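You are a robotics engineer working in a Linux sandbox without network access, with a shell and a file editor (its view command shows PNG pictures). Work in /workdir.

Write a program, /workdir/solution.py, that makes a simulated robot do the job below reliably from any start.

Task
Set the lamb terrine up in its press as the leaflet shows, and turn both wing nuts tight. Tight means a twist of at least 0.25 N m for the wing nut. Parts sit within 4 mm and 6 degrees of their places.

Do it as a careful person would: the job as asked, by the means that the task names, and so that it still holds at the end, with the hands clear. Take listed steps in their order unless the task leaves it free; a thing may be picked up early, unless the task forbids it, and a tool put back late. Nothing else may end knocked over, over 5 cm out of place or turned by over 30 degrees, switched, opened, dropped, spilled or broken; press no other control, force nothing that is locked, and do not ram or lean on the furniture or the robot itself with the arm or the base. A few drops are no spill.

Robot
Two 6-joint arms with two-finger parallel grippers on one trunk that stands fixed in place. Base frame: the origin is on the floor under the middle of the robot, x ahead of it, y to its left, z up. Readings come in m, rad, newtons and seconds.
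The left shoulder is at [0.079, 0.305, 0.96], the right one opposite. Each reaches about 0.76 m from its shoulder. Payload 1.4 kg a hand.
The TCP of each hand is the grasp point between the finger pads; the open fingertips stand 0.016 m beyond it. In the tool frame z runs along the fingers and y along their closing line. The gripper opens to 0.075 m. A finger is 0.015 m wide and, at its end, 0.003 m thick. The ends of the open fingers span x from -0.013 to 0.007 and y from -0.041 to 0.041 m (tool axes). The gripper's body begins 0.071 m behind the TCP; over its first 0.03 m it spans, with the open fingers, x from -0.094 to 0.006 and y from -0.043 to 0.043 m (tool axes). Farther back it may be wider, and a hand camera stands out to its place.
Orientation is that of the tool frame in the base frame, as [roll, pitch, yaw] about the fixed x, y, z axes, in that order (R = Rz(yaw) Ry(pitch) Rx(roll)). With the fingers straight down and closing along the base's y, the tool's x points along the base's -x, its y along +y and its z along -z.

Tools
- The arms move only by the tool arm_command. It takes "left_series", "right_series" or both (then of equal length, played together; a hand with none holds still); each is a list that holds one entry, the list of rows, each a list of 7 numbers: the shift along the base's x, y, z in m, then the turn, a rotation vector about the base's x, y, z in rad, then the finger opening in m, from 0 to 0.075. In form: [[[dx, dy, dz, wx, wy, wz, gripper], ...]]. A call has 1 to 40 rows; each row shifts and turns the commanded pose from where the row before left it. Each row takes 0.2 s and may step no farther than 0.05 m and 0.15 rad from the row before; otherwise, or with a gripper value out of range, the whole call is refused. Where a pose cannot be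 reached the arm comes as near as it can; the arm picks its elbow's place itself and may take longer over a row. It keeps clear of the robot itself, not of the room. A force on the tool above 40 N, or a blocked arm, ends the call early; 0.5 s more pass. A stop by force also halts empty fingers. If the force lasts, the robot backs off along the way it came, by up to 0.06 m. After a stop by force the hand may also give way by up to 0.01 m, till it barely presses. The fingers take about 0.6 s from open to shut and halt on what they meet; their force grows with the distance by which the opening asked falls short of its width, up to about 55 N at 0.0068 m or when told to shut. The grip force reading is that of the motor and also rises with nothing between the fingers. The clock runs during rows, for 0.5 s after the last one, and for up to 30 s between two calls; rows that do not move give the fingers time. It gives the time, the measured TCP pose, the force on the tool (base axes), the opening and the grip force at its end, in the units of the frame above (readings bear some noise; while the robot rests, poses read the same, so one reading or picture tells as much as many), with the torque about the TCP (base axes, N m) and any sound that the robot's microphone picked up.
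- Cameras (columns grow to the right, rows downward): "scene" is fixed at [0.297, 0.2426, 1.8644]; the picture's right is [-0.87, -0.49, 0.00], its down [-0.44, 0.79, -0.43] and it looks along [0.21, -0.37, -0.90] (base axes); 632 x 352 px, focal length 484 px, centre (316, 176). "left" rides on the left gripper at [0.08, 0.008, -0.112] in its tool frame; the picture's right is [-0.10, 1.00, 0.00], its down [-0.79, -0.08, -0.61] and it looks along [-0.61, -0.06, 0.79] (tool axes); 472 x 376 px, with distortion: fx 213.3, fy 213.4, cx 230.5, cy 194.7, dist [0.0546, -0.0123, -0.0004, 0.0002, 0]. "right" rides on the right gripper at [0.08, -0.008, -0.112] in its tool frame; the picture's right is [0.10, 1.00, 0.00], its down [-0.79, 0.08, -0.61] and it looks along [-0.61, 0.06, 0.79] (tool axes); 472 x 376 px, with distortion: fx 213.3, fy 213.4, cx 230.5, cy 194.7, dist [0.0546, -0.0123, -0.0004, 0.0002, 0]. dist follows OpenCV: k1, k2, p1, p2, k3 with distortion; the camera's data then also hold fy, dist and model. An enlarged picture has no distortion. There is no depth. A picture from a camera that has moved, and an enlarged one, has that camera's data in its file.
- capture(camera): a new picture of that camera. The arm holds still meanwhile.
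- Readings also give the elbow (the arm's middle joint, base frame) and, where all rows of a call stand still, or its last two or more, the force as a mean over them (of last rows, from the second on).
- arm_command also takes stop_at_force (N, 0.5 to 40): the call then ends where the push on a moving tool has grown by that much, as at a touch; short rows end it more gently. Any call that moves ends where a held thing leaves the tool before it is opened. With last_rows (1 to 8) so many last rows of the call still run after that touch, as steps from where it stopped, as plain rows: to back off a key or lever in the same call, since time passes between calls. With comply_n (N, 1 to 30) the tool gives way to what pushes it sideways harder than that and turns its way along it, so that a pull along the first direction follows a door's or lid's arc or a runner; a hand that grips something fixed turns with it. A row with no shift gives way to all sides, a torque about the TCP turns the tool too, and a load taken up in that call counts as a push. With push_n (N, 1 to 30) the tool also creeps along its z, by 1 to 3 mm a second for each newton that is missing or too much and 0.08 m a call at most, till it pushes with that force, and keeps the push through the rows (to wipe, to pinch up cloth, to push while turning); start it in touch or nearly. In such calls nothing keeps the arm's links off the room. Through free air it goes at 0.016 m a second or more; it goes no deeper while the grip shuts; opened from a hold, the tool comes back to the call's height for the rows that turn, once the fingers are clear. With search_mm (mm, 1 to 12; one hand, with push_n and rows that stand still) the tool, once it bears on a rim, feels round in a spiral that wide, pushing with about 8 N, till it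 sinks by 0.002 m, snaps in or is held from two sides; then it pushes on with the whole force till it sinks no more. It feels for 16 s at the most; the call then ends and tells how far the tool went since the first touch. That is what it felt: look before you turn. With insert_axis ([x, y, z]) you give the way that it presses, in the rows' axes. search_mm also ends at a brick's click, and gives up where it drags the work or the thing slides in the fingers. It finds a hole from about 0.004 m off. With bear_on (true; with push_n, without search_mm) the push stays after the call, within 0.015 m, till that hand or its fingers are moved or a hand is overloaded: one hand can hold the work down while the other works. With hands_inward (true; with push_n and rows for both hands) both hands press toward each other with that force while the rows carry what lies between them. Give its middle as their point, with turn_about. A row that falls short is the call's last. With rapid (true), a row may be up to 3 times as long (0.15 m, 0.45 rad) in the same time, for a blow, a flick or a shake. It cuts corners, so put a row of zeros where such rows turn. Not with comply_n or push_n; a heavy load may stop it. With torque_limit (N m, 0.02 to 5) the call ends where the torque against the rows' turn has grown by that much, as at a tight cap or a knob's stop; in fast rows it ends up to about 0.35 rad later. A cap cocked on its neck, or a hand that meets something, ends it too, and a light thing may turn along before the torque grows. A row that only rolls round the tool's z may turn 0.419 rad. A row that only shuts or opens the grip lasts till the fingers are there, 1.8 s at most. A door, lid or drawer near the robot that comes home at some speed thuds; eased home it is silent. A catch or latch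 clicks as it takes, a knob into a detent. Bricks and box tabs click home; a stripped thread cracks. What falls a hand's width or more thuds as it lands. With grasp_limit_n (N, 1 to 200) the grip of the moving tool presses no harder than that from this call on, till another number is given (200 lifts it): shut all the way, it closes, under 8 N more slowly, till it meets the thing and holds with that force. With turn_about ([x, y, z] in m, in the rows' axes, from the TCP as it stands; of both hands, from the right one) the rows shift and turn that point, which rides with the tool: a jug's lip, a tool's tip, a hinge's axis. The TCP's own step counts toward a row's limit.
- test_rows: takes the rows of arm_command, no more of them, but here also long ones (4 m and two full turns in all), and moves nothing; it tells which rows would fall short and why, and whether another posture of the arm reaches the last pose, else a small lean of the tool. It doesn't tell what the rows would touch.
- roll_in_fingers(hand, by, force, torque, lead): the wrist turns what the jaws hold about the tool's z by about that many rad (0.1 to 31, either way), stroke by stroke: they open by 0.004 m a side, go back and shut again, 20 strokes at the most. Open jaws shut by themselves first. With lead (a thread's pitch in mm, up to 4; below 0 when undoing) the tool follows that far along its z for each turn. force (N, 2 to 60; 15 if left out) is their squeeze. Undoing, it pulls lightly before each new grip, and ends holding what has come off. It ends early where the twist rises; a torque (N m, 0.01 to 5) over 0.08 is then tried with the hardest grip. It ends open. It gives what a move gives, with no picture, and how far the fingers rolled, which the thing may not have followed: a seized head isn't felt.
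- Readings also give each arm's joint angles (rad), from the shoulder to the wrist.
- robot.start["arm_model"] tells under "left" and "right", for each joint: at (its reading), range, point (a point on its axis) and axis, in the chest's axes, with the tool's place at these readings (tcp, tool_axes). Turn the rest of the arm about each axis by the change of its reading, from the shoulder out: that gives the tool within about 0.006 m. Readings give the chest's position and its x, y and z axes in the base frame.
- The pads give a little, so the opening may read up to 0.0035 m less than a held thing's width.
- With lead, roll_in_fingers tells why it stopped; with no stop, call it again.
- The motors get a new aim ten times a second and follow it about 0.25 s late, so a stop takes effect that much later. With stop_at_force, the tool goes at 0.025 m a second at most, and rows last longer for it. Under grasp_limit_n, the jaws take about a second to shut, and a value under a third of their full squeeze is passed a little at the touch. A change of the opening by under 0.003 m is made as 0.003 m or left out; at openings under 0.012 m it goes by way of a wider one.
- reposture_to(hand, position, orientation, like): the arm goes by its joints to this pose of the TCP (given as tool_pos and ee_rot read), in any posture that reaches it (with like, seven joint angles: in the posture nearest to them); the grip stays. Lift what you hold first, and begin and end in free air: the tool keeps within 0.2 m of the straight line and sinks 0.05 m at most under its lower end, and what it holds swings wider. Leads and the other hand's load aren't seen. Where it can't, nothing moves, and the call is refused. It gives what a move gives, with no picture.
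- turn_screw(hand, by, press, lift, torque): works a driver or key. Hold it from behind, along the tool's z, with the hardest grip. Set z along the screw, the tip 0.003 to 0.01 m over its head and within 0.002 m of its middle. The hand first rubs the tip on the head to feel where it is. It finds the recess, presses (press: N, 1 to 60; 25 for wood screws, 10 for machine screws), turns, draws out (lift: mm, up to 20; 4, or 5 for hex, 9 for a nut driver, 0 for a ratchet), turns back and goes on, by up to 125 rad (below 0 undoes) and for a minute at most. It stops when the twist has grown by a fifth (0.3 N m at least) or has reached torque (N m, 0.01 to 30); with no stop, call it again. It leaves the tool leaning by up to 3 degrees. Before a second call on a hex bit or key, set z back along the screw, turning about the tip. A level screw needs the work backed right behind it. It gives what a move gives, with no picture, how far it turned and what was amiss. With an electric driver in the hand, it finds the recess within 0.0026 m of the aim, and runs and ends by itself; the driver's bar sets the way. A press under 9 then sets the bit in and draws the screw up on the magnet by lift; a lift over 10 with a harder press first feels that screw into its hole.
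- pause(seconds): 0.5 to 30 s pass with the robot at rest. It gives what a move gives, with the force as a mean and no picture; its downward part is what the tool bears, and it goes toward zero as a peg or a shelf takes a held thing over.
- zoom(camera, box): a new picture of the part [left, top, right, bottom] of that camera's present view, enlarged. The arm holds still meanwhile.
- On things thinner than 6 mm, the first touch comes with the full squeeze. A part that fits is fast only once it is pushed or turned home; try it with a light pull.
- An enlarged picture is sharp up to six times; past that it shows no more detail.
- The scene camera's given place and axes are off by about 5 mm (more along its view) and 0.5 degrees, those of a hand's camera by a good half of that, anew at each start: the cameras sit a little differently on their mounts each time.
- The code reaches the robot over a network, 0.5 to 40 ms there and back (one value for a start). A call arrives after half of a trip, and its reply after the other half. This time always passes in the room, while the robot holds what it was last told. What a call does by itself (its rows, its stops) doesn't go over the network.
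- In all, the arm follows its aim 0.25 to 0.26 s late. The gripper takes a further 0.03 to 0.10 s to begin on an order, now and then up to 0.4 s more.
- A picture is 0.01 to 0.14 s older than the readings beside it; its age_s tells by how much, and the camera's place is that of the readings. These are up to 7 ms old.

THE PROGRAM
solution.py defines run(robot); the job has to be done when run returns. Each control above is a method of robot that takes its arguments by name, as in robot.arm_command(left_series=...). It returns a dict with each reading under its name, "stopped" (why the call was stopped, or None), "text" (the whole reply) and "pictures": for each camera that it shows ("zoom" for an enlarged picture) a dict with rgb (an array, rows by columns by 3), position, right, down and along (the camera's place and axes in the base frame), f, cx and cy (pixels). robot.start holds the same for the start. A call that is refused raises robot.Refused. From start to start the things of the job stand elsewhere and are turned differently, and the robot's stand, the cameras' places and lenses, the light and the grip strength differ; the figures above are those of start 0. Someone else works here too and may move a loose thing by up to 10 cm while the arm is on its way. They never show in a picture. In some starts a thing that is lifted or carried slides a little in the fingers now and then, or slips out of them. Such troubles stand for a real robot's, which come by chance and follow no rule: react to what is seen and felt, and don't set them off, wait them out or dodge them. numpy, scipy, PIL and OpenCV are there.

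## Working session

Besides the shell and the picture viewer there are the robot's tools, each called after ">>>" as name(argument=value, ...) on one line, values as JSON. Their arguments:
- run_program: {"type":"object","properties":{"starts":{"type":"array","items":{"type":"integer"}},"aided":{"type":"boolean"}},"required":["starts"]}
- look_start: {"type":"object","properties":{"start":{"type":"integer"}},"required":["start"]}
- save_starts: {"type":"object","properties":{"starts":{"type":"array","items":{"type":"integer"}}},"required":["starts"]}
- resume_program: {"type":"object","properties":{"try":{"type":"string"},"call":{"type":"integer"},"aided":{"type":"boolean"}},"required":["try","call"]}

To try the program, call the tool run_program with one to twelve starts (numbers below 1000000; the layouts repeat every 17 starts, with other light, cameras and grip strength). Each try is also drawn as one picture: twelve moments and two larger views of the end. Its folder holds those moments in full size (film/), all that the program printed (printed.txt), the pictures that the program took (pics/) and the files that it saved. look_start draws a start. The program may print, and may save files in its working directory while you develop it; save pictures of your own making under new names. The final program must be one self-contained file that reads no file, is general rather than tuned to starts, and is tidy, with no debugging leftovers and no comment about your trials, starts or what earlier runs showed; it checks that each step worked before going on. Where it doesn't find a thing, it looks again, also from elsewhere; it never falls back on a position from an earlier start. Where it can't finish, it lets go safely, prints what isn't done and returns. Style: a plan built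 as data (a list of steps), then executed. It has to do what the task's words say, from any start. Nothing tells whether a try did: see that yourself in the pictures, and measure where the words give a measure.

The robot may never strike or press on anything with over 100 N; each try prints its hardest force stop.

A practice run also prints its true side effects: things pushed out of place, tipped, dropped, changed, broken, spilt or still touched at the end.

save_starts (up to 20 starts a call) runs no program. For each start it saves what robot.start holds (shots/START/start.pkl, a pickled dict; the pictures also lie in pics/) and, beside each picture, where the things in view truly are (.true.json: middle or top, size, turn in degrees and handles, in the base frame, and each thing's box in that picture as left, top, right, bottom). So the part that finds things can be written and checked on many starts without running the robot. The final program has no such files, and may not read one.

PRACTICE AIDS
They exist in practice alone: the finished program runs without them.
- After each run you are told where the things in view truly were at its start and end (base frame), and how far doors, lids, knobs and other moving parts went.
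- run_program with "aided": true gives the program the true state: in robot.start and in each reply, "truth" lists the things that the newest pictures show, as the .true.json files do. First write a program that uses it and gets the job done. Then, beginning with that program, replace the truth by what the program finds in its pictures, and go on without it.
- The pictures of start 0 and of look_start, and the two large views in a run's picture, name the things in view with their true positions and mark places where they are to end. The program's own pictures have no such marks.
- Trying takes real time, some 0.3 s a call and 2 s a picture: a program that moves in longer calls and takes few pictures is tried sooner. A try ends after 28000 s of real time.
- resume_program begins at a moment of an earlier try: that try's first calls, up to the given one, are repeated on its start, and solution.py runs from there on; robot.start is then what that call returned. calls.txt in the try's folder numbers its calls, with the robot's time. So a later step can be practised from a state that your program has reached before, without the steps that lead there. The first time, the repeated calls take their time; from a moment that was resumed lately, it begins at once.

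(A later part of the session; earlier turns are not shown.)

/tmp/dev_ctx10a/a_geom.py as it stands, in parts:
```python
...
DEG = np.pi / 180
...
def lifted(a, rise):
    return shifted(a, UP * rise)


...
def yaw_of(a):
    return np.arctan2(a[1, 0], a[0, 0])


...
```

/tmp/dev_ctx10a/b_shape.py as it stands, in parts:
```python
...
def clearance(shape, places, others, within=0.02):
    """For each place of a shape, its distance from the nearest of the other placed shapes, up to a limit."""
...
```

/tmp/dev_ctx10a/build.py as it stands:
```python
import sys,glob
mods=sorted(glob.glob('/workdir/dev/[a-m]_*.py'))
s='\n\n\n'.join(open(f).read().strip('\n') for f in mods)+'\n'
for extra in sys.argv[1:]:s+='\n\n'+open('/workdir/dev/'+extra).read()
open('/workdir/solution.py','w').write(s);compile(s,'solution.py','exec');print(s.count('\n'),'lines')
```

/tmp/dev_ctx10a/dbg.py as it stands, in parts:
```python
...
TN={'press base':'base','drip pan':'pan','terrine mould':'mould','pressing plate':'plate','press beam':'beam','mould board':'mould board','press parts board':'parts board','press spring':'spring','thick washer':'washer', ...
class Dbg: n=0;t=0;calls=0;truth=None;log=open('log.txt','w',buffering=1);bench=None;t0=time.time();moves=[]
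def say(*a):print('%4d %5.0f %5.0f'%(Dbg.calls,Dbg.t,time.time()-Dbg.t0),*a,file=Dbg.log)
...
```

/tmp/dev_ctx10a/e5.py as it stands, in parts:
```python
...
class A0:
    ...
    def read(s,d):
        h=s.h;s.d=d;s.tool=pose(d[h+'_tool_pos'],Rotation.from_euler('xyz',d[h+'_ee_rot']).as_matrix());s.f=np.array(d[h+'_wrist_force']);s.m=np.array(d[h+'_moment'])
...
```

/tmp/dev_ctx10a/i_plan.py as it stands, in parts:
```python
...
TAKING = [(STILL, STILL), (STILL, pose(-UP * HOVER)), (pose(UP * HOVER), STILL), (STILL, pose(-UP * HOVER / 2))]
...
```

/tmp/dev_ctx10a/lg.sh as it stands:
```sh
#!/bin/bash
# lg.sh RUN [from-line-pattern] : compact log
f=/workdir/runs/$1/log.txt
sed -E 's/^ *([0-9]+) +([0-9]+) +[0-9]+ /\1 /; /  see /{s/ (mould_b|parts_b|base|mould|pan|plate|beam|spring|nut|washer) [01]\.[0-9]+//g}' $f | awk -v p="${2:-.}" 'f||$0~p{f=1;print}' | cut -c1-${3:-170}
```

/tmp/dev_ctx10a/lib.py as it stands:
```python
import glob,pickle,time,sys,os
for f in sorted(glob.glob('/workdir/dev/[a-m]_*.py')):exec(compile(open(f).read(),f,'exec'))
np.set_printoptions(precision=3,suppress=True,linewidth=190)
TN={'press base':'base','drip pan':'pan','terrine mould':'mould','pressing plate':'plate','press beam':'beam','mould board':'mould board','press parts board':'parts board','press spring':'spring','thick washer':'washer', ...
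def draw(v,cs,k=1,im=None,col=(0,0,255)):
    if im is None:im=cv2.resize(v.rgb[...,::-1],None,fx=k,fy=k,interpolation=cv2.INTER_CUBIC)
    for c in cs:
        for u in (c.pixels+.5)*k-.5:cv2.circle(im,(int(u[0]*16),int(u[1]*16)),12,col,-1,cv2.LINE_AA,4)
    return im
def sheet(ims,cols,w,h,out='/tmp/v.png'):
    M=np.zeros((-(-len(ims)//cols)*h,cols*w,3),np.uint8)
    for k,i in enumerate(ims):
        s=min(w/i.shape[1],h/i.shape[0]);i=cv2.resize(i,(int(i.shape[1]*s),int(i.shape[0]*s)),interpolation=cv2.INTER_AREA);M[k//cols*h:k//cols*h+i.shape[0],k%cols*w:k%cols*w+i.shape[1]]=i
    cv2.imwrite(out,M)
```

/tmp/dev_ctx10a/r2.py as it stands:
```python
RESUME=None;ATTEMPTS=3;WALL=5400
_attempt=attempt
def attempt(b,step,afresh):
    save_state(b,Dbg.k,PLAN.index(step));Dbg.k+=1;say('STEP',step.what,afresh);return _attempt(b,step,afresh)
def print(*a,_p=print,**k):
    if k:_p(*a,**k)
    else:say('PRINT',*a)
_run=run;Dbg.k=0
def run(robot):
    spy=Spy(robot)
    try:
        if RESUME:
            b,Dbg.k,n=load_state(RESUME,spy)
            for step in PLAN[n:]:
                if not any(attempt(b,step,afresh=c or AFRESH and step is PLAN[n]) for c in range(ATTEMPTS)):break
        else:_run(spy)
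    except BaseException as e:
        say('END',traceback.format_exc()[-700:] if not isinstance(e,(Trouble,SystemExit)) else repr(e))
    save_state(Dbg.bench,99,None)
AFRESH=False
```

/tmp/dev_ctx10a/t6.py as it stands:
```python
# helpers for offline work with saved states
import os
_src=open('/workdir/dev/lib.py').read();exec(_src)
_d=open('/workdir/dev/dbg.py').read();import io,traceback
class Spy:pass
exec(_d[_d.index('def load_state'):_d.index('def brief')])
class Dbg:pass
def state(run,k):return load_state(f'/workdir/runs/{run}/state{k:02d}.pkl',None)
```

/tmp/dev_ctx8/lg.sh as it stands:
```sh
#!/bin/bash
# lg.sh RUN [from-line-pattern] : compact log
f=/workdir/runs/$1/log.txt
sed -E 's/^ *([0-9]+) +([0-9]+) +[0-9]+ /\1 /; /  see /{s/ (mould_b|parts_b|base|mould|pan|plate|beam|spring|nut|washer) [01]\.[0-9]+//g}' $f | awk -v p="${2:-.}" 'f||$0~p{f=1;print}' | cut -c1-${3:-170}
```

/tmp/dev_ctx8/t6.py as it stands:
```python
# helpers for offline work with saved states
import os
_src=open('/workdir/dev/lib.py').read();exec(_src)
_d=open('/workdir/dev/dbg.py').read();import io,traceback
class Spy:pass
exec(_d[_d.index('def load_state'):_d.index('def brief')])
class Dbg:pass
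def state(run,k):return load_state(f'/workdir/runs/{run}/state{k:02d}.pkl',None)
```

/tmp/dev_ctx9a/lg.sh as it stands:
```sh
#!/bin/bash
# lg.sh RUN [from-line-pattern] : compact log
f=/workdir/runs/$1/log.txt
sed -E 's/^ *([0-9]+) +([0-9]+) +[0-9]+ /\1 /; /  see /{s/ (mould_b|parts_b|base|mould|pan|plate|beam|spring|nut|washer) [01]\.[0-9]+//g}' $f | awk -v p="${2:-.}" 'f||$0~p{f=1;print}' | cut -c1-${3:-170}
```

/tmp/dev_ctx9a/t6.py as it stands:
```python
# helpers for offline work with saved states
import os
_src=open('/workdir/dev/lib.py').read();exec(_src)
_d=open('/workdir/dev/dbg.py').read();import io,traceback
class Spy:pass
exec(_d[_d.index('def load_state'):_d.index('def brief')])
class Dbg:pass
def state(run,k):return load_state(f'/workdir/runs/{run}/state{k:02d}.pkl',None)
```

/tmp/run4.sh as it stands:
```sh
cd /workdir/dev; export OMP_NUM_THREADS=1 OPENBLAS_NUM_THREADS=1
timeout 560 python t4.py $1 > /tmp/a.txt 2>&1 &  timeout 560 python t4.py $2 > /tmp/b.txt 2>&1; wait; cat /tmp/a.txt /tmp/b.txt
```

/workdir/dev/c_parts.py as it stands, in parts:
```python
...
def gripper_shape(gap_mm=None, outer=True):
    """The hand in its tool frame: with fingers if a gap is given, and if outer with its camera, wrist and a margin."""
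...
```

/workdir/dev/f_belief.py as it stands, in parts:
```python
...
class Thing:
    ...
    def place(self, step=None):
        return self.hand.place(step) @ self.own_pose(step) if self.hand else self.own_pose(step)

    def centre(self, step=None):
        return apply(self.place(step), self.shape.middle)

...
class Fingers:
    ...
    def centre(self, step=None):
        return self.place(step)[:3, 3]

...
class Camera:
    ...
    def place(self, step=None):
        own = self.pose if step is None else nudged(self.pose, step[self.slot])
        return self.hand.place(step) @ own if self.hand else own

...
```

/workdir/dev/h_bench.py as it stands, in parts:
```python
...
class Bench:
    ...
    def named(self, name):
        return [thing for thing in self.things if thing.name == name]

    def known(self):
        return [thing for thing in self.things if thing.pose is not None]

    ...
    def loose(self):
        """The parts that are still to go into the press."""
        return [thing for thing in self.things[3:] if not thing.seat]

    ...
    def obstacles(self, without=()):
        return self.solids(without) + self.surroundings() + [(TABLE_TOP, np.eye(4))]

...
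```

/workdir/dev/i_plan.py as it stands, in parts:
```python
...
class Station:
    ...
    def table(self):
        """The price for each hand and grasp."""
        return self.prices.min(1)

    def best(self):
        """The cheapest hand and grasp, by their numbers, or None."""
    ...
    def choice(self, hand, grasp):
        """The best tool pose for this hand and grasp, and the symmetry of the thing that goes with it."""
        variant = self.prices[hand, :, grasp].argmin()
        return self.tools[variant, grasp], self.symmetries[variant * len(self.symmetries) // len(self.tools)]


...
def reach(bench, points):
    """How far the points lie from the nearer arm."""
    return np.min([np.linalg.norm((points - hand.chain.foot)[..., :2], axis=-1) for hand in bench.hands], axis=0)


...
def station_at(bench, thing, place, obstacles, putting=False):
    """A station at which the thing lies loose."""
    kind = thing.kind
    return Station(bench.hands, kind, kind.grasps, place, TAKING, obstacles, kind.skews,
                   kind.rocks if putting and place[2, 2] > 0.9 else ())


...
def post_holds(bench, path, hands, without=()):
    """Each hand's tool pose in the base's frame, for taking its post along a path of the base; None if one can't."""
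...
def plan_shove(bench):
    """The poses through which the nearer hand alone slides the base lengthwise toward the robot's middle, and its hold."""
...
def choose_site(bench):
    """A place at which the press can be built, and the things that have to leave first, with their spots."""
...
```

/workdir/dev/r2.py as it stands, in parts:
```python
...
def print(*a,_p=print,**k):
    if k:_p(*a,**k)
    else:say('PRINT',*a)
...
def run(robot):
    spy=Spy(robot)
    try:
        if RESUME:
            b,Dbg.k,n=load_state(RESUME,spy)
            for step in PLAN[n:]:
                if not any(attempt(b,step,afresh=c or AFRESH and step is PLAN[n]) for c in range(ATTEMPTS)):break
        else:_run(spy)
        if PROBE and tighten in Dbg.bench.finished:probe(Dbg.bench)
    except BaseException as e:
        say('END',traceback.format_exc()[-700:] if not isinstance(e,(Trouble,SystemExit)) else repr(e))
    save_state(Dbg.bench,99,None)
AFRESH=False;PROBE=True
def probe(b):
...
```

```bash
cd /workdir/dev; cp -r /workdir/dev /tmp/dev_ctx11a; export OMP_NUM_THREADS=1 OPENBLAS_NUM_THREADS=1
cat > t8.py <<'E'
exec(open('/workdir/dev/t6.py').read())
b=state('025_start6',4)[0];pl=b.named('plate')[0];print(pl.centre(),reach(b,pl.centre()),yaw_of(pl.place())/DEG)
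for t in b.things:print(t.name,None if t.pose is None else (t.centre()*1e3).round(),t.seat)
obs=b.obstacles([pl])
st=station_at(b,pl,pl.place(),obs);print('finite before check',np.isfinite(st.table()).sum(1));print(st.best())
st=station_at(b,pl,pl.place(),[]);print('no obstacles',st.best())
for h,g in zip(*np.nonzero(np.isfinite(st.table()))):
    T=st.choice(h,g)[0];print(h,g,st.table()[h,g].round(2),'lean',np.degrees(np.arccos(-T[2,2])).round(),pl.kind.grasps[g].point*1e3)
E
python t8.py; cat t4.py
```

```text
[ 0.784 -0.287  0.748] 0.724097840109531 -179.9704078006842
mould board [537. 132. 735.] None
parts board [ 538. -172.  743.] None
base [448.  39. 824.] None
mould [448.  40. 797.] (0,)
pan [451.  39. 770.] (0,)
plate [ 784. -287.  748.] None
beam [ 606. -166.  748.] None
spring [640. -62. 744.] None
spring [ 552. -132.  755.] None
nut [ 430. -199.  739.] None
nut [ 499. -156.  748.] None
washer [ 541. -207.  750.] None
washer [ 547. -267.  750.] None
finite before check [0 3]
None
no obstacles (np.int64(1), np.int64(129))
1 103 1.01 lean 55.0 [30.  0. 29.]
1 127 1.12 lean 50.0 [42.  0. 29.]
1 129 0.79 lean 55.0 [42.  0. 29.]
# offline planner test: things are teleported
exec(open('/workdir/dev/lib.py').read())
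class R:pass
def lean(T):return np.degrees(np.arccos(-T[2,2]))
def draw_top(b,extra=()):
    im=np.full((420,400,3),255,np.uint8)
    for sh,p in b.surroundings()+b.solids()+list(extra):
        for c,_ in sh.solids:
            q=apply(p,c);uv=np.c_[200-q[:,1]*450,400-(q[:,0]-.1)*550];cv2.polylines(im,[cv2.convexHull(uv.astype(np.int32))],True,(0,0,255) if any(p is e[1] for e in extra) else (90,90,90),1)
    return im
ims=[]
if os.environ.get('VERB'):
    def tr(n,fmt):
        f=globals()[n]
        def g(*a,**k):
            r=f(*a,**k);print('   ',n,fmt(a,r),flush=True);return r
        globals()[n]=g
    tr('plan_carry',lambda a,r:(a[1][:2,3],[t.name for t in a[2]] if len(a)>2 else '',r and round(r[0][1][2,3]-TABLE,3)))
    tr('within_reach',lambda a,r:r)
    tr('plan_parking',lambda a,r:([t.name for t in a[2]],len(a[4]) if len(a)>4 else 0,r is not None))
trail=[]
def mark(n,ch):
    f=globals()[n]
    def g(*a,**k):
        r=f(*a,**k)
        if n!='plan_parking' or len(a)<5:trail.append(ch.upper() if r is not None and r is not False else ch)
        return r
    globals()[n]=g
mark('plan_carry','c');mark('within_reach','r');mark('plan_parking','p')
for n in map(int,sys.argv[1].split(',')):
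    D=pickle.load(open(f'/workdir/lay/{n}.pkl','rb'));r=R();r.start=D['start'];b=Bench(r);t0=time.time()
    for t,(nm,p) in zip(b.things,D['things']):t.pose=p
    for h in b.hands:h.set_reading(h.rest)
    out=f'{n}:';trail.clear()
    for t in b.things[7:]:
        if not can_take(b,t):t.pose=lowered(t.shape,t.pose,b.floors());out+=' low '+t.name+str(can_take(b,t))
    def leg(t,goal):
        global out
        h,g,T,st=route(b,t,goal);out+=' %s%.0f'%(h.name[0].upper(),lean(T));t.pose=spot=st.place
        if st is goal:return True
        out+='>'+('lie' if spot[2,2]<.5 else 'beam' if spot[2,3]>.8 else 'up')
    try:
        site,moves=choose_site(b);out+=' site %.3f %.3f %.0f (%.0fs)'%(*site[:2,3],yaw_of(site)/DEG-90,time.time()-t0);ims.append(draw_top(b,[(b.base.shape,site)]+[(t.shape,p) for t,p in moves]));cv2.putText(ims[-1],str(n),(5,65),0,.9,(0,0,0),2)
        for t,p in moves:
            out+=' | park '+t.name
            for _ in range(3):
                if leg(t,station_at(b,t,p,b.obstacles([t]),True)):break
        c=plan_carry(b,site);out+=' | carry %.0f '%((c[0][1][2,3]-TABLE)*1e3)+str([round(lean(c[0][0]@h)) for h in c[1].values()]);b.base.pose=stance(b,site);out+=str((footing(b,site[None])[0]*1e3).round())
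        for t,side in turns(b):
            out+=' | '+t.name
            for _ in range(4):
                if not t.seat:t.seat=leg(t,seat_station(b.hands,t,t.kind.grasps,seat_place(b.base.pose,t.name,side),b.obstacles([t])))
    except (Trouble,TypeError) as e:out+=' !!!! '+str(e)
    print(out,''.join(trail),'%.0fs'%(time.time()-t0),flush=True)
pickle.dump(ims,open('/tmp/top%s.pkl'%sys.argv[1].split(',')[0],'wb'))
```

```bash
cd /workdir/dev; export OMP_NUM_THREADS=1 OPENBLAS_NUM_THREADS=1
cat > t8.py <<'E'
exec(open('/workdir/dev/t6.py').read())
b=state('025_start6',4)[0];pl=b.named('plate')[0]
obs=b.obstacles([pl]);names=[t.name for t in b.known() if t is not pl]+['platform','left','right','behind','table']
st=station_at(b,pl,pl.place(),[])
for h,g in zip(*np.nonzero(np.isfinite(st.table()))):
    T=st.choice(h,g)[0];tools=np.array([o@T@i for o,i in TAKING]);print(g,T[:3,:3].round(2).tolist())
    print([(n,(clearance(gripper_shape(38),tools,[o],0.03)*1e3).round()) for n,o in zip(names,obs) if clearance(gripper_shape(38),tools,[o],0.03).min()<0.02])
E
python t8.py; ls ../runs/025_start6/film; ./lg.sh ../runs/025_start6 2>/dev/null | grep -E "STEP|PRINT|END|STOPPED|DONE|-> site" | cut -c1-250
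```

```text
103 [[-0.57, -0.0, 0.82], [0.0, 1.0, 0.0], [-0.82, 0.0, -0.57]]
[('parts board', array([-2., 12., 30.,  5.])), ('beam', array([-11.,  18.,  22.,   3.])), ('washer', array([26.,  9., 27., 11.])), ('right', array([ 7., 15., 15., 13.])), ('table', array([ 8., 30., 30., 19.]))]
127 [[-0.64, -0.0, 0.77], [-0.0, 1.0, 0.0], [-0.77, 0.0, -0.64]]
[('parts board', array([ 8., 29., 30., 16.])), ('beam', array([ 0., 29., 30., 15.])), ('washer', array([14., 25., 30., 13.])), ('right', array([ 9., 15., 21., 15.])), ('table', array([17., 30., 30., 30.]))]
129 [[-0.57, -0.0, 0.82], [0.0, 1.0, 0.0], [-0.82, 0.0, -0.57]]
[('parts board', array([-2., 12., 29.,  1.])), ('beam', array([-1., 28., 22., 14.])), ('washer', array([15.,  9., 26., -1.])), ('right', array([ 7., 15., 15., 13.])), ('table', array([ 8., 30., 30., 19.]))]
00_0s.png
01_41s.png
02_69s.png
03_92s.png
04_111s.png
05_135s.png
06_150s.png
07_183s.png
08_218s.png
09_257s.png
10_306s.png
11_324s.png
0 STEP stand the base within reach True
50    -> site [449 37 740 t0 y90] [('mould', '[456 240 740 t0 y0]'), ('plate', '[731 -273 730 t0 y0]')]
144 STEP set the drip pan on the base False
182 STEP set the mould in the pan False
218 STEP lay the pressing plate on the terrine False
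226 PRINT lay the pressing plate on the terrine: there is no way to bring the plate to its place
226 STEP lay the pressing plate on the terrine 1
241 PRINT lay the pressing plate on the terrine: there is no way to bring the plate to its place
241 STEP lay the pressing plate on the terrine 2
255 PRINT lay the pressing plate on the terrine: there is no way to bring the plate to its place
255 PRINT Not done: lay the pressing plate on the terrine; lay the beam over the posts; put the first spring on; put the second spring on; put the first washer on; put th
```

```bash
cd /workdir/dev; export OMP_NUM_THREADS=1 OPENBLAS_NUM_THREADS=1
python - <<'E'
s=open('t4.py').read()
s=s.replace("        site,moves=choose_site(b);","        for _ in range(3):\n            s0=b.base.place()\n            if not post_holds(b,np.array([s0,lifted(s0,.1),s0]),b.hands,b.loose()):b.base.pose=plan_shove(b)[0][-1];out+=' shove'\n        site,moves=choose_site(b);")
s=s.replace("out+=' | park '+t.name","out+=' | park '+t.name+' r%.2f'%reach(b,p[:3,3])")
open('t4.py','w').write(s)
E
bash /tmp/run4.sh 0,4,6,9,1,2,3,7,8 5,11,16,10,12,13,14,15
```

```text
0: site 0.443 -0.049 4 (10s) | park mould r0.38 R30 | park plate r0.41 L40 | park nut r0.53 R17 | carry 60 [75, 70][-17. -11.  77.  17.  30.  36.] | pan L20 | mould R0 | plate L20 | beam R11 | spring R40 | spring R10 | washer R28 | washer R10 | nut R9>beam L20 | nut R20>lie R10>beam R10 ccCrCrCrCrCRPCC 28s
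4: low nutTrue site 0.370 0.023 -1 (8s) | park mould r0.30 R10 | park pan r0.50 L0 | park plate r0.55 R30 | carry 100 [70, 55][20. 19. 27. 19. 67. 67.] | pan L0 | mould R0 | plate R20 | beam R10 | spring R30 | spring R10 | washer R34 | washer R5 | nut R10>beam L10 | nut R16>beam R10 CRPCC 16s
6: site 0.443 0.053 1 (9s) | park pan r0.54 L0 | park mould r0.39 L0 | park plate r0.67 R40 | carry 70 [75, 75][-21. -20.  73.  16.  26.  27.] | pan L20 | mould L0 | plate R40 | beam R21>up R40 | spring R40 | spring R20 | washer R40 | washer R10 | nut R1>beam L10 | nut R3>lie R40>up R10 CrCRPCC 28s
9: site 0.436 0.177 -1 (7s) | park mould r0.45 L10 | park plate r0.58 L30 | carry 100 [70, 80][-19. -19.  15.  31.  28.  28.] | pan L10 | mould L10 | plate L40 | beam R11>up L20 | spring R47>beam L10 | spring R30 | washer L42 | washer R30 | nut R9>beam L10 | nut R7>lie R10>beam L10 CrCRPCC 41s
1: site 0.370 0.078 1 (8s) | park mould r0.50 R20 | park pan r0.47 L10 | park plate r0.32 R10 | carry 70 [50, 55][23. 21. 25. 21. 70. 70.] | pan L0 | mould R10 | plate R20 | beam R20 | spring L40 | spring R20 | washer R40 | washer R0 | nut R9>beam L10 | nut R10>beam R10 CRPCC 19s
2: site 0.374 0.123 -0 (15s) | park mould r0.53 L0 | park nut r0.29 R4 | park nut r0.44 R51 | park pan r0.31 L20 | park plate r0.47 L10 | park spring r0.43 L47 | carry 95 [60, 50][22. 21. 25. 21. 69. 69.] | pan R20 | mould L5 | plate L0 | beam R20 | spring L33 | spring L10 | washer L40 | washer R10 | nut R0>beam L10 | nut L10 CRPCC 23s
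3: site 0.357 0.174 -1 (9s) | park mould r0.26 L20 | park pan r0.51 L20 | park plate r0.50 R20 | carry 70 [45, 50][ 26.  20.  26.  20. 110. 110.] | pan L20 | mould L10 | plate R30 | beam L20 | spring L0 | spring L10 | washer L30 | washer R10 | nut L11 | nut L21>beam L10 CRPCC 15s
7: site 0.421 0.172 1 (9s) | park mould r0.35 L30 | park pan r0.50 L0 | park plate r0.59 R40 | carry 65 [60, 75][21. 21. 24. 22. 68. 68.] | pan L10 | mould L21 | plate R40 | beam R10>up L40 | spring L40 | spring L30 | washer L50 | washer R30 | nut R42>up L20 | nut R22>lie R10>beam L10 CRPCC 34s
8: site 0.430 0.171 -5 (6s) | park pan r0.57 R40 | park plate r0.29 R20 | carry 60 [55, 65][21. 25. 21. 25. 85. 85.] | pan R30 | mould L0 | plate L30 | beam L40 | spring L7 | spring R39 | washer L39 | washer R31 | nut R10>beam L10 | nut L16>beam L10 CRPCC 24s
5: low nutTrue site 0.397 0.123 -4 (8s) | park pan r0.51 L2 | park plate r0.26 R0 | carry 75 [60, 40][22. 25. 23. 18. 70. 86.] | pan L0 | mould L0 | plate R30 | beam R30 | spring L20 | spring R20 | washer R0>up L0 | washer R0 | nut L30 | nut R18>beam L10 CRPCC 21s
11: site 0.426 0.181 1 (7s) | park mould r0.39 L40 | park plate r0.64 R40 | carry 65 [70, 75][-15. -15.  17.  29.  32.  32.] | pan L10 | mould L22 | plate R40 | beam R30>up L40 | spring L41 | spring R40 | washer L50 | washer R30 | nut R32>lie R10>beam L10 | nut L36>beam L10 CrCrCRPCC 41s
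16: low springTrue site 0.410 0.223 0 (73s) | park mould r0.56 L30 | park pan r0.54 L30 | park nut r0.44 R30 | park plate r0.42 L0 | park spring r0.33 L33 | carry 95 [55, 70][ 25.  21.  25.  21. 110. 110.] | pan L33 | mould L20 | plate L0 | beam L15 | spring L20 | spring R20 | washer L20 | washer R29 | nut L40 | nut R4>lie R10>beam L10 CRPCC 94s
10: site 0.372 0.129 -0 (13s) | park mould r0.55 R30 | park pan r0.46 L10 | park plate r0.55 R30 | park nut r0.34 L19 | carry 65 [55, 60][19. 20. 19. 27. 67. 67.] | pan L0 | mould R20 | plate R30 | beam R20 | spring R16 | spring R20 | washer L40 | washer R10 | nut R10>beam L10 | nut R7>beam L10 CRPCC 23s
12: site 0.414 0.176 -1 (10s) | park pan r0.52 R30 | park plate r0.35 L0 | carry 65 [45, 55][25. 21. 21. 21. 68. 68.] | pan R30 | mould L0 | plate L0 | beam L30 | spring L10 | spring L20 | washer L30 | washer R20 | nut L20>beam L10 | nut R10>beam L10 CRPCC 25s
13: site 0.373 0.185 0 (8s) | park mould r0.31 L30 | park pan r0.57 R40 | park plate r0.44 L10 | carry 80 [50, 75][20. 22. 20. 26. 69. 69.] | pan R30 | mould L20 | plate L0 | beam L40 | spring L10 | spring R37 | washer L30 | washer R10 | nut R8>beam L10 | nut R50>up L20 CRPCC 20s
14: site 0.439 0.183 -1 (15s) | park nut r0.45 L32 | park mould r0.38 L30 | park pan r0.51 L0 | park plate r0.61 R40 | carry 60 [55, 80][18. 20. 18. 28. 67. 67.] | pan L10 | mould L10 | plate R40 | beam R0>up L20 | spring R44>up L10 | spring L30 | washer L40 | washer R29 | nut R49>up L10 | nut R10>up L10 CRPCC 29s
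15: site 0.428 0.020 2 (8s) | park nut r0.40 R21 | park mould r0.33 R20 | park plate r0.53 R30 | carry 80 [70, 65][13. 13. 28. 18. 60. 60.] | pan L35 | mould R10 | plate R30 | beam R10 | spring R40 | spring R1 | washer R40 | washer R3 | nut R31>beam L20 | nut R10 CRPCC 16s
```

```bash
cd /workdir/dev; sed -i 's/PROBE=True/PROBE=False/' r2.py; python - <<'E'
s=open('/workdir/dev/r2.py').read()
s=s.replace("        if PROBE and","        say('DONE' if tighten in Dbg.bench.finished else 'NOT DONE',[(x['name'][-6:],[round(c*1e3) for c in x['centre']]) for x in Dbg.truth or [] if x['name'] in TN])\n        if PROBE and")
open('/workdir/dev/r2.py','w').write(s)
E
python build.py dbg.py r2.py; df -h /workdir | tail -1; du -sh /workdir/runs
```

```text
2945 lines
/dev/vda        252G  7.1G   75G   9% /
5.5G	/workdir/runs
```

>>> run_program(starts=[0,16,40,35,37,38,39,44,48,49], aided=true)

```text
start 0: the program ran to its end; ended at 80 s after 83 calls; force stops 0; side effects: none; picture: runs/026_start0/film.png
truly, at the start (base frame, m): press base middle [0.739, -0.085, 0.816], turned -97.0 degrees; drip pan middle [0.57, 0.065, 0.748], turned -90.0 degrees; terrine mould middle [0.474, 0.037, 0.77], turned 93.0 degrees; pressing plate middle [0.515, -0.077, 0.758], turned 0.0 degrees; press beam middle [0.583, -0.275, 0.748], turned -90.0 degrees; press spring middle [0.625, -0.139, 0.745], turned -56.0 degrees; thick washer middle [0.515, -0.31, 0.749], turned 90.0 degrees; press spring middle [0.5, -0.214, 0.755], turned -15.0 degrees; thick washer middle [0.515, -0.37, 0.749], turned 90.0 degrees; wing nut middle [0.413, -0.129, 0.742], turned -114.0 degrees; wing nut middle [0.442, -0.398, 0.748], turned 125.0 degrees; spout cap middle [0.442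, 0.31, 0.748], turned 90.0 degrees; goat cheese round middle [0.417, 0.523, 0.748], turned 90.0 degrees; mixing wheel middle [0.442, 0.225, 0.754], turned 90.0 degrees; shaker lid middle [0.527, 0.318, 0.766], turned 90.0 degrees; drying board middle [0.487, 0.27, 0.739], turned -90.0 degrees
truly, at the end (base frame, m): press base middle [0.739, -0.085, 0.816], turned -97.0 degrees; drip pan middle [0.57, 0.065, 0.748], turned -90.0 degrees; terrine mould middle [0.474, 0.037, 0.77], turned 93.0 degrees; pressing plate middle [0.515, -0.077, 0.758], turned 0.0 degrees; press beam middle [0.583, -0.275, 0.748], turned -90.0 degrees; press spring middle [0.625, -0.139, 0.745], turned -56.0 degrees; thick washer middle [0.515, -0.31, 0.749], turned 90.0 degrees; press spring middle [0.5, -0.214, 0.755], turned -15.0 degrees; thick washer middle [0.515, -0.37, 0.749], turned 90.0 degrees; wing nut middle [0.413, -0.129, 0.742], turned -114.0 degrees; wing nut middle [0.442, -0.398, 0.748], turned 125.0 degrees; goat cheese round middle [0.417, 0.523, 0.748], turned 90.0 degrees

start 16: the program ran to its end; ended at 1670 s after 1134 calls; force stops 0; side effects: none; picture: runs/026_start16/film.png
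truly, at the start (base frame, m): press base middle [0.627, 0.118, 0.816], turned -88.0 degrees; drip pan middle [0.47, 0.265, 0.748], turned -90.0 degrees; terrine mould middle [0.355, 0.27, 0.77], turned -90.0 degrees; pressing plate middle [0.415, 0.123, 0.758], turned 0.0 degrees; press beam middle [0.297, 0.047, 0.745], turned 91.0 degrees; press spring middle [0.544, 0.091, 0.739], turned 75.0 degrees; thick washer middle [0.415, -0.11, 0.749], turned 90.0 degrees; press spring middle [0.479, 0.034, 0.755], turned -28.0 degrees; thick washer middle [0.415, -0.17, 0.749], turned 90.0 degrees; wing nut middle [0.365, 0.015, 0.748], turned 13.0 degrees; wing nut middle [0.302, -0.178, 0.738], turned 7.0 degrees; mould board middle [0.415, 0.225, 0.735], turned -90.0 degrees; press parts board middle [0.415, -0.075, 0.743], turned -90.0 degrees; mixing wheel middle [0.342, 0.425, 0.754], turned 90.0 degrees; sealing ring middle [0.427, 0.425, 0.75], turned 90.0 degrees; shaker beaker middle [0.53, 0.42, 0.796], turned -90.0 degrees
truly, at the end (base frame, m): press base middle [0.433, 0.23, 0.826], turned -91.0 degrees; drip pan middle [0.433, 0.229, 0.773], turned -91.0 degrees; terrine mould middle [0.432, 0.227, 0.799], turned -91.0 degrees; pressing plate middle [0.431, 0.226, 0.834], turned 89.0 degrees; press beam middle [0.432, 0.23, 0.86], turned -91.0 degrees; press spring middle [0.43, 0.122, 0.883], turned -171.0 degrees; thick washer middle [0.435, 0.337, 0.899], turned 126.0 degrees; press spring middle [0.434, 0.337, 0.882], turned -19.0 degrees; thick washer middle [0.43, 0.121, 0.899], turned 163.0 degrees; wing nut middle [0.435, 0.338, 0.911], turned 83.0 degrees; wing nut middle [0.43, 0.122, 0.911], turned 70.0 degrees; spout cap middle [0.342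, 0.51, 0.748], turned 90.0 degrees; mixing wheel middle [0.342, 0.425, 0.754], turned 90.0 degrees; goat cheese round middle [0.317, 0.723, 0.748], turned 90.0 degrees; drying board middle [0.387, 0.47, 0.739], turned -90.0 degrees; shaker lid middle [0.427, 0.518, 0.766], turned 90.0 degrees

start 40: the program ran to its end; ended at 417 s after 375 calls; force stops 0; side effects: none; picture: runs/026_start40/film.png
truly, at the start (base frame, m): press base middle [0.742, -0.032, 0.816], turned -93.0 degrees; drip pan middle [0.582, 0.169, 0.748], turned -90.0 degrees; terrine mould middle [0.467, 0.174, 0.77], turned -90.0 degrees; pressing plate middle [0.527, 0.027, 0.758], turned 0.0 degrees; press beam middle [0.594, -0.169, 0.748], turned -85.0 degrees; press spring middle [0.54, -0.135, 0.755], turned -16.0 degrees; thick washer middle [0.529, -0.209, 0.749], turned 95.0 degrees; press spring middle [0.628, -0.065, 0.745], turned -86.0 degrees; thick washer middle [0.534, -0.269, 0.749], turned 95.0 degrees; wing nut middle [0.488, -0.158, 0.748], turned 93.0 degrees; wing nut middle [0.418, -0.201, 0.739], turned -167.0 degrees; mould board middle [0.527, 0.129, 0.735], turned -90.0 degrees; press parts board middle [0.527, -0.174, 0.743], turned -85.0 degrees; mixing wheel middle [0.442, 0.325, 0.754], turned 90.0 degrees; sealing ring middle [0.527, 0.325, 0.75], turned 90.0 degrees; tea towel middle [0.538, -0.479, 0.759], its own corners [[0.687, -0.434, 0.737], [0.55, -0.457, 0.737], [0.418, -0.553, 0.748], [0.509, -0.492, 0.788]], 19% lying open
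truly, at the end (base frame, m): press base middle [0.441, 0.023, 0.824], turned -90.0 degrees; drip pan middle [0.443, 0.023, 0.771], turned -90.0 degrees; terrine mould middle [0.443, 0.023, 0.797], turned -90.0 degrees; pressing plate middle [0.441, 0.024, 0.832], turned -90.0 degrees; press beam middle [0.594, -0.169, 0.748], turned -85.0 degrees; press spring middle [0.54, -0.135, 0.755], turned -16.0 degrees; thick washer middle [0.529, -0.209, 0.749], turned 95.0 degrees; press spring middle [0.628, -0.065, 0.745], turned -86.0 degrees; thick washer middle [0.534, -0.269, 0.749], turned 95.0 degrees; wing nut middle [0.488, -0.158, 0.748], turned 93.0 degrees; wing nut middle [0.418, -0.201, 0.739], turned -167.0 degrees; goat cheese round middle [0.417, 0.623, 0.748], turned 90.0 degrees

start 35: the program ran to its end; ended at 911 s after 744 calls; force stops 0; side effects: none; picture: runs/026_start35/film.png
truly, at the start (base frame, m): press base middle [0.621, -0.027, 0.816], turned -89.0 degrees; drip pan middle [0.464, 0.121, 0.748], turned -89.0 degrees; terrine mould middle [0.349, 0.123, 0.77], turned -89.0 degrees; pressing plate middle [0.412, -0.022, 0.758], turned 1.0 degrees; press beam middle [0.48, -0.223, 0.748], turned -91.0 degrees; press spring middle [0.423, -0.171, 0.755], turned -92.0 degrees; thick washer middle [0.411, -0.256, 0.749], turned 89.0 degrees; press spring middle [0.505, -0.002, 0.755], turned 96.0 degrees; thick washer middle [0.41, -0.316, 0.749], turned 89.0 degrees; wing nut middle [0.359, -0.216, 0.748], turned -142.0 degrees; wing nut middle [0.399, -0.354, 0.748], turned 10.0 degrees; mould board middle [0.41, 0.08, 0.735], turned -89.0 degrees; press parts board middle [0.412, -0.222, 0.743],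 turned -91.0 degrees; mixing wheel middle [0.342, 0.275, 0.754], turned 90.0 degrees; sealing ring middle [0.427, 0.275, 0.75], turned 90.0 degrees; drying board middle [0.387, 0.32, 0.739], turned -90.0 degrees
truly, at the end (base frame, m): press base middle [0.372, 0.08, 0.826], turned -89.0 degrees; drip pan middle [0.371, 0.081, 0.773], turned 91.0 degrees; terrine mould middle [0.37, 0.081, 0.799], turned -89.0 degrees; pressing plate middle [0.37, 0.08, 0.834], turned 91.0 degrees; press beam middle [0.371, 0.079, 0.86], turned -89.0 degrees; press spring middle [0.374, -0.028, 0.883], turned -78.0 degrees; thick washer middle [0.369, 0.187, 0.899], turned 121.0 degrees; press spring middle [0.37, 0.189, 0.883], turned 157.0 degrees; thick washer middle [0.375, -0.028, 0.899], turned -6.0 degrees; wing nut middle [0.369, 0.188, 0.918], turned -27.0 degrees; wing nut middle [0.399, -0.354, 0.748], turned 10.0 degrees; goat cheese round middle [0.317, 0.573, 0.748], turned 90.0 degrees; spout cap middle [0.342, 0.36, 0.748], turned 90.0 degrees; lamb patty middle [0.417, 0.607, 0.747], turned 90.0 degrees; topping board middle [0.317, 0.765, 0.735], turned -90.0 degrees; tea towel middle [0.438, -0.529, 0.759], its own corners [[0.587, -0.484, 0.737], [0.45, -0.507, 0.737], [0.318, -0.603, 0.748], [0.409, -0.542, 0.788]], 19% lying open

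start 37: the program ran to its end; ended at 1571 s after 1088 calls; force stops 0; side effects: none; picture: runs/026_start37/film.png
truly, at the start (base frame, m): press base middle [0.571, -0.006, 0.816], turned -86.0 degrees; drip pan middle [0.414, 0.216, 0.748], turned -91.0 degrees; terrine mould middle [0.299, 0.223, 0.77], turned -91.0 degrees; pressing plate middle [0.356, 0.075, 0.758], turned -1.0 degrees; press beam middle [0.433, -0.125, 0.748], turned -90.0 degrees; press spring middle [0.46, 0.086, 0.755], turned -121.0 degrees; thick washer middle [0.365, -0.16, 0.749], turned 90.0 degrees; press spring middle [0.349, -0.064, 0.755], turned 33.0 degrees; thick washer middle [0.365, -0.22, 0.749], turned 90.0 degrees; wing nut middle [0.244, 0.002, 0.74], turned 90.0 degrees; wing nut middle [0.315, -0.008, 0.748], turned -50.0 degrees; mould board middle [0.358, 0.177, 0.735], turned -91.0 degrees; press parts board middle [0.365, -0.125, 0.743], turned -90.0 degrees; tea towel middle [0.388, -0.429, 0.759], its own corners [[0.537, -0.384, 0.737], [0.4, -0.407, 0.737], [0.268, -0.503, 0.748], [0.359, -0.442, 0.788]], 19% lying open; wooden tray middle [0.41, -0.405, 0.747], turned -90.0 degrees; mixing wheel middle [0.292, 0.375, 0.754], turned 90.0 degrees
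truly, at the end (base frame, m): press base middle [0.319, 0.186, 0.826], turned -92.0 degrees; drip pan middle [0.319, 0.186, 0.773], turned -92.0 degrees; terrine mould middle [0.318, 0.188, 0.799], turned -92.0 degrees; pressing plate middle [0.317, 0.188, 0.834], turned -92.0 degrees; press beam middle [0.32, 0.186, 0.86], turned -92.0 degrees; press spring middle [0.323, 0.293, 0.882], turned -76.0 degrees; thick washer middle [0.323, 0.293, 0.899], turned 107.0 degrees; press spring middle [0.315, 0.078, 0.883], turned 28.0 degrees; thick washer middle [0.314, 0.078, 0.899], turned 19.0 degrees; wing nut middle [0.324, 0.294, 0.911], turned 102.0 degrees; wing nut middle [0.315, 0.078, 0.911], turned -94.0 degrees; spout cap middle [0.292, 0.46, 0.748], turned 90.0 degrees; goat cheese round middle [0.267, 0.673, 0.748], turned 90.0 degrees; mixing wheel middle [0.292, 0.375, 0.754], turned 90.0 degrees; shaker lid middle [0.377, 0.468, 0.766], turned 90.0 degrees; drying board middle [0.337, 0.42, 0.739], turned -90.0 degrees

start 38: the program ran to its end; ended at 1654 s after 1143 calls; force stops 0; side effects: none; picture: runs/026_start38/film.png
truly, at the start (base frame, m): press base middle [0.639, -0.208, 0.816], turned 90.0 degrees; drip pan middle [0.469, 0.065, 0.748], turned -91.0 degrees; terrine mould middle [0.355, 0.072, 0.77], turned -91.0 degrees; pressing plate middle [0.412, -0.076, 0.758], turned -1.0 degrees; press beam middle [0.483, -0.275, 0.748], turned -90.0 degrees; press spring middle [0.399, -0.142, 0.755], turned 119.0 degrees; thick washer middle [0.415, -0.31, 0.749], turned 90.0 degrees; press spring middle [0.443, -0.215, 0.755], turned -40.0 degrees; thick washer middle [0.415, -0.37, 0.749], turned 90.0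 degrees; wing nut middle [0.309, -0.278, 0.739], turned 76.0 degrees; wing nut middle [0.354, -0.404, 0.748], turned 137.0 degrees; spout cap middle [0.342, 0.31, 0.748], turned 90.0 degrees; shaker lid middle [0.427, 0.318, 0.766], turned 90.0 degrees; mixing wheel middle [0.342, 0.225, 0.754], turned 90.0 degrees; drying board middle [0.387, 0.27, 0.739], turned -90.0 degrees; press parts board middle [0.415, -0.275, 0.743], turned -90.0 degrees
truly, at the end (base frame, m): press base middle [0.374, 0.033, 0.826], turned 88.0 degrees; drip pan middle [0.374, 0.033, 0.773], turned -91.0 degrees; terrine mould middle [0.374, 0.032, 0.799], turned -89.0 degrees; pressing plate middle [0.374, 0.032, 0.834], turned 90.0 degrees; press beam middle [0.375, 0.033, 0.86], turned -91.0 degrees; press spring middle [0.378, 0.14, 0.882], turned 120.0 degrees; thick washer middle [0.378, 0.141, 0.899], turned 118.0 degrees; press spring middle [0.37, -0.076, 0.883], turned -14.0 degrees; thick washer middle [0.371, -0.075, 0.899], turned -118.0 degrees; wing nut middle [0.378, 0.141, 0.911], turned 64.0 degrees; wing nut middle [0.371, -0.075, 0.911], turned 6.0 degrees; goat cheese round middle [0.317, 0.523, 0.748], turned 90.0 degrees; topping board middle [0.317, 0.715, 0.735], turned -90.0 degrees; spout cap middle [0.342, 0.31, 0.748], turned 90.0 degrees; lamb patty middle [0.417, 0.557, 0.747], turned 90.0 degrees; tea towel middle [0.438, -0.579, 0.759], its own corners [[0.587, -0.534, 0.737], [0.45, -0.557, 0.737], [0.318, -0.653, 0.748], [0.409, -0.592, 0.788]], 19% lying open

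start 39: the program ran to its end; ended at 1538 s after 1065 calls; force stops 0; side effects: none; picture: runs/026_start39/film.png
truly, at the start (base frame, m): press base middle [0.568, -0.168, 0.816], turned -90.0 degrees; drip pan middle [0.416, 0.165, 0.748], turned -89.0 degrees; terrine mould middle [0.278, 0.162, 0.77], turned 88.0 degrees; pressing plate middle [0.362, 0.022, 0.758], turned 1.0 degrees; press beam middle [0.448, -0.177, 0.748], turned -90.0 degrees; press spring middle [0.39, -0.058, 0.755], turned 63.0 degrees; thick washer middle [0.38, -0.212, 0.749], turned 90.0 degrees; press spring middle [0.504, -0.009, 0.745], turned -79.0 degrees; thick washer middle [0.38, -0.272, 0.749], turned 90.0 degrees; wing nut middle [0.277, -0.027, 0.74], turned 21.0 degrees; wing nut middle [0.267, -0.287, 0.739], turned -18.0 degrees; shaker lid middle [0.377, 0.418, 0.766], turned 90.0 degrees; spout cap middle [0.292, 0.41, 0.748], turned 90.0 degrees; mixing wheel middle [0.292, 0.325, 0.754], turned 90.0 degrees; drying board middle [0.337, 0.37, 0.739], turned -90.0 degrees; sealing ring middle [0.377, 0.325, 0.75], turned 90.0 degrees
truly, at the end (base frame, m): press base middle [0.407, 0.124, 0.826], turned -96.0 degrees; drip pan middle [0.406, 0.125, 0.773], turned -96.0 degrees; terrine mould middle [0.406, 0.125, 0.799], turned 82.0 degrees; pressing plate middle [0.405, 0.124, 0.834], turned 82.0 degrees; press beam middle [0.407, 0.124, 0.86], turned -96.0 degrees; press spring middle [0.396, 0.017, 0.882], turned 41.0 degrees; thick washer middle [0.419, 0.231, 0.899], turned 117.0 degrees; press spring middle [0.418, 0.232, 0.883], turned -56.0 degrees; thick washer middle [0.396, 0.017, 0.899], turned -2.0 degrees; wing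 nut middle [0.418, 0.232, 0.911], turned 46.0 degrees; wing nut middle [0.396, 0.017, 0.911], turned 22.0 degrees; spout cap middle [0.292, 0.41, 0.748], turned 90.0 degrees; mixing wheel middle [0.292, 0.325, 0.754], turned 90.0 degrees; shaker lid middle [0.377, 0.418, 0.766], turned 90.0 degrees; tea towel middle [0.388, -0.479, 0.759], its own corners [[0.537, -0.434, 0.737], [0.4, -0.457, 0.737], [0.268, -0.553, 0.748], [0.359, -0.492, 0.788]], 19% lying open; drying board middle [0.337, 0.37, 0.739], turned -90.0 degrees

start 44: the program ran to its end; ended at 820 s after 611 calls; force stops 0; side effects: press spring1 is still touched; picture: runs/026_start44/film.png
truly, at the start (base frame, m): press base middle [0.64, -0.028, 0.816], turned -92.0 degrees; drip pan middle [0.47, 0.165, 0.748], turned -90.0 degrees; terrine mould middle [0.355, 0.17, 0.77], turned -90.0 degrees; pressing plate middle [0.415, 0.023, 0.758], turned 0.0 degrees; press beam middle [0.485, -0.176, 0.748], turned -87.0 degrees; press spring middle [0.43, -0.032, 0.745], turned 9.0 degrees; thick washer middle [0.419, -0.214, 0.749], turned 93.0 degrees; press spring middle [0.541, -0.039, 0.739], turned 59.0 degrees; thick washer middle [0.422, -0.274, 0.749], turned 93.0 degrees; wing nut middle [0.363, -0.036, 0.739], turned -93.0 degrees; wing nut middle [0.37, -0.165, 0.748], turned -130.0 degrees; mould board middle [0.415, 0.125, 0.735], turned -90.0 degrees; press parts board middle [0.417, -0.179, 0.743], turned -87.0 degrees; mixing wheel middle [0.342, 0.325, 0.754], turned 90.0 degrees; sealing ring middle [0.427, 0.325, 0.75], turned 90.0 degrees; shaker beaker middle [0.53, 0.32, 0.796], turned -90.0 degrees
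truly, at the end (base frame, m): press base middle [0.379, 0.128, 0.826], turned -91.0 degrees; drip pan middle [0.377, 0.128, 0.773], turned 89.0 degrees; terrine mould middle [0.377, 0.128, 0.799], turned -91.0 degrees; pressing plate middle [0.377, 0.129, 0.834], turned 88.0 degrees; press beam middle [0.378, 0.128, 0.86], turned -91.0 degrees; press spring middle [0.38, 0.236, 0.883], turned 22.0 degrees; thick washer middle [0.419, -0.214, 0.749], turned 93.0 degrees; press spring middle [0.137, -0.004, 0.149], turned -38.0 degrees; thick washer middle [0.422, -0.274, 0.749], turned 93.0 degrees; wing nut middle [0.352, -0.102, 0.748], turned -5.0 degrees; wing nut middle [0.37, -0.165, 0.748], turned -130.0 degrees; goat cheese round middle [0.317, 0.623, 0.748], turned 90.0 degrees; spout cap middle [0.342, 0.41, 0.748], turned 90.0 degrees; mixing wheel middle [0.342, 0.325, 0.754], turned 90.0 degrees; shaker lid middle [0.427, 0.418, 0.766], turned 90.0 degrees; drying board middle [0.387, 0.37, 0.739], turned -90.0 degrees

start 48: the program ran to its end; ended at 1729 s after 1164 calls; force stops 0; side effects: none; picture: runs/026_start48/film.png
truly, at the start (base frame, m): press base middle [0.684, 0.163, 0.816], turned -81.0 degrees; drip pan middle [0.52, 0.215, 0.748], turned -90.0 degrees; terrine mould middle [0.405, 0.22, 0.77], turned -90.0 degrees; pressing plate middle [0.465, 0.073, 0.758], turned 0.0 degrees; press beam middle [0.533, -0.125, 0.748], turned -90.0 degrees; press spring middle [0.596, -0.042, 0.745], turned -11.0 degrees; thick washer middle [0.465, -0.16, 0.749], turned 90.0 degrees; press spring middle [0.467, 0.028, 0.744], turned 129.0 degrees; thick washer middle [0.465, -0.22, 0.749], turned 90.0 degrees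; wing nut middle [0.426, -0.24, 0.748], turned -105.0 degrees; wing nut middle [0.385, -0.1, 0.748], turned 139.0 degrees; tea towel middle [0.488, -0.429, 0.759], its own corners [[0.637, -0.384, 0.737], [0.5, -0.407, 0.737], [0.368, -0.503, 0.748], [0.459, -0.442, 0.788]], 19% lying open; wooden tray middle [0.51, -0.405, 0.747], turned -90.0 degrees; mould board middle [0.465, 0.175, 0.735], turned -90.0 degrees; mixing wheel middle [0.392, 0.375, 0.754], turned 90.0 degrees; sealing ring middle [0.477, 0.375, 0.75], turned 90.0 degrees
truly, at the end (base frame, m): press base middle [0.387, 0.19, 0.824], turned -93.0 degrees; drip pan middle [0.389, 0.189, 0.771], turned -93.0 degrees; terrine mould middle [0.386, 0.189, 0.797], turned -93.0 degrees; pressing plate middle [0.384, 0.189, 0.832], turned 87.0 degrees; press beam middle [0.385, 0.19, 0.858], turned -93.0 degrees; press spring middle [0.379, 0.082, 0.881], turned -14.0 degrees; thick washer middle [0.389, 0.297, 0.897], turned -173.0 degrees; press spring middle [0.39, 0.297, 0.881], turned -34.0 degrees; thick washer middle [0.379, 0.082, 0.897], turned -82.0 degrees; wing nut middle [0.379, 0.082, 0.909], turned 51.0 degrees; wing nut middle [0.388, 0.298, 0.909], turned 95.0 degrees; spout cap middle [0.392, 0.46, 0.748], turned 90.0 degrees; goat cheese round middle [0.367, 0.673, 0.748], turned 90.0 degrees; mixing wheel middle [0.392, 0.375, 0.754], turned 90.0 degrees

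start 49: the program ran to its end; ended at 1632 s after 1124 calls; force stops 0; side effects: none; picture: runs/026_start49/film.png
truly, at the start (base frame, m): press base middle [0.674, -0.13, 0.816], turned -95.0 degrees; drip pan middle [0.588, 0.095, 0.747], turned -172.0 degrees; terrine mould middle [0.411, 0.067, 0.77], turned -89.0 degrees; pressing plate middle [0.474, -0.079, 0.758], turned 1.0 degrees; press beam middle [0.533, -0.284, 0.748], turned -90.0 degrees; press spring middle [0.455, -0.151, 0.755], turned 3.0 degrees; thick washer middle [0.465, -0.319, 0.749], turned 90.0 degrees; press spring middle [0.492, -0.231, 0.755], turned -172.0 degrees; thick washer middle [0.465, -0.379, 0.749], turned 90.0 degrees; wing nut middle [0.405, -0.272, 0.748], turned 82.0 degrees; wing nut middle [0.411, -0.386, 0.748], turned -99.0 degrees; mould board middle [0.472, 0.023, 0.735], turned -89.0 degrees; mixing wheel middle [0.392, 0.225, 0.754], turned 90.0 degrees; press parts board middle [0.465, -0.284, 0.743], turned -90.0 degrees; sealing ring middle [0.477, 0.225, 0.75], turned 90.0 degrees; drying board middle [0.437, 0.27, 0.739], turned -90.0 degrees
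truly, at the end (base frame, m): press base middle [0.391, 0.027, 0.824], turned -91.0 degrees; drip pan middle [0.393, 0.027, 0.771], turned 89.0 degrees; terrine mould middle [0.39, 0.028, 0.797], turned -91.0 degrees; pressing plate middle [0.388, 0.027, 0.832], turned 89.0 degrees; press beam middle [0.389, 0.027, 0.858], turned -91.0 degrees; thick washer middle [0.39, 0.134, 0.897], turned 162.0 degrees; press spring middle [0.387, -0.081, 0.881], turned -169.0 degrees; thick washer middle [0.386, -0.081, 0.897], turned -153.0 degrees; wing nut middle [0.389, 0.135, 0.909], turned 64.0 degrees; wing nut middle [0.386, -0.081, 0.909], turned 108.0 degrees; goat cheese round middle [0.367, 0.523, 0.748], turned 90.0 degrees; topping board middle [0.367, 0.715, 0.735], turned -90.0 degrees; spout cap middle [0.392, 0.31, 0.748], turned 90.0 degrees; lamb patty middle [0.467, 0.557, 0.747], turned 90.0 degrees
```

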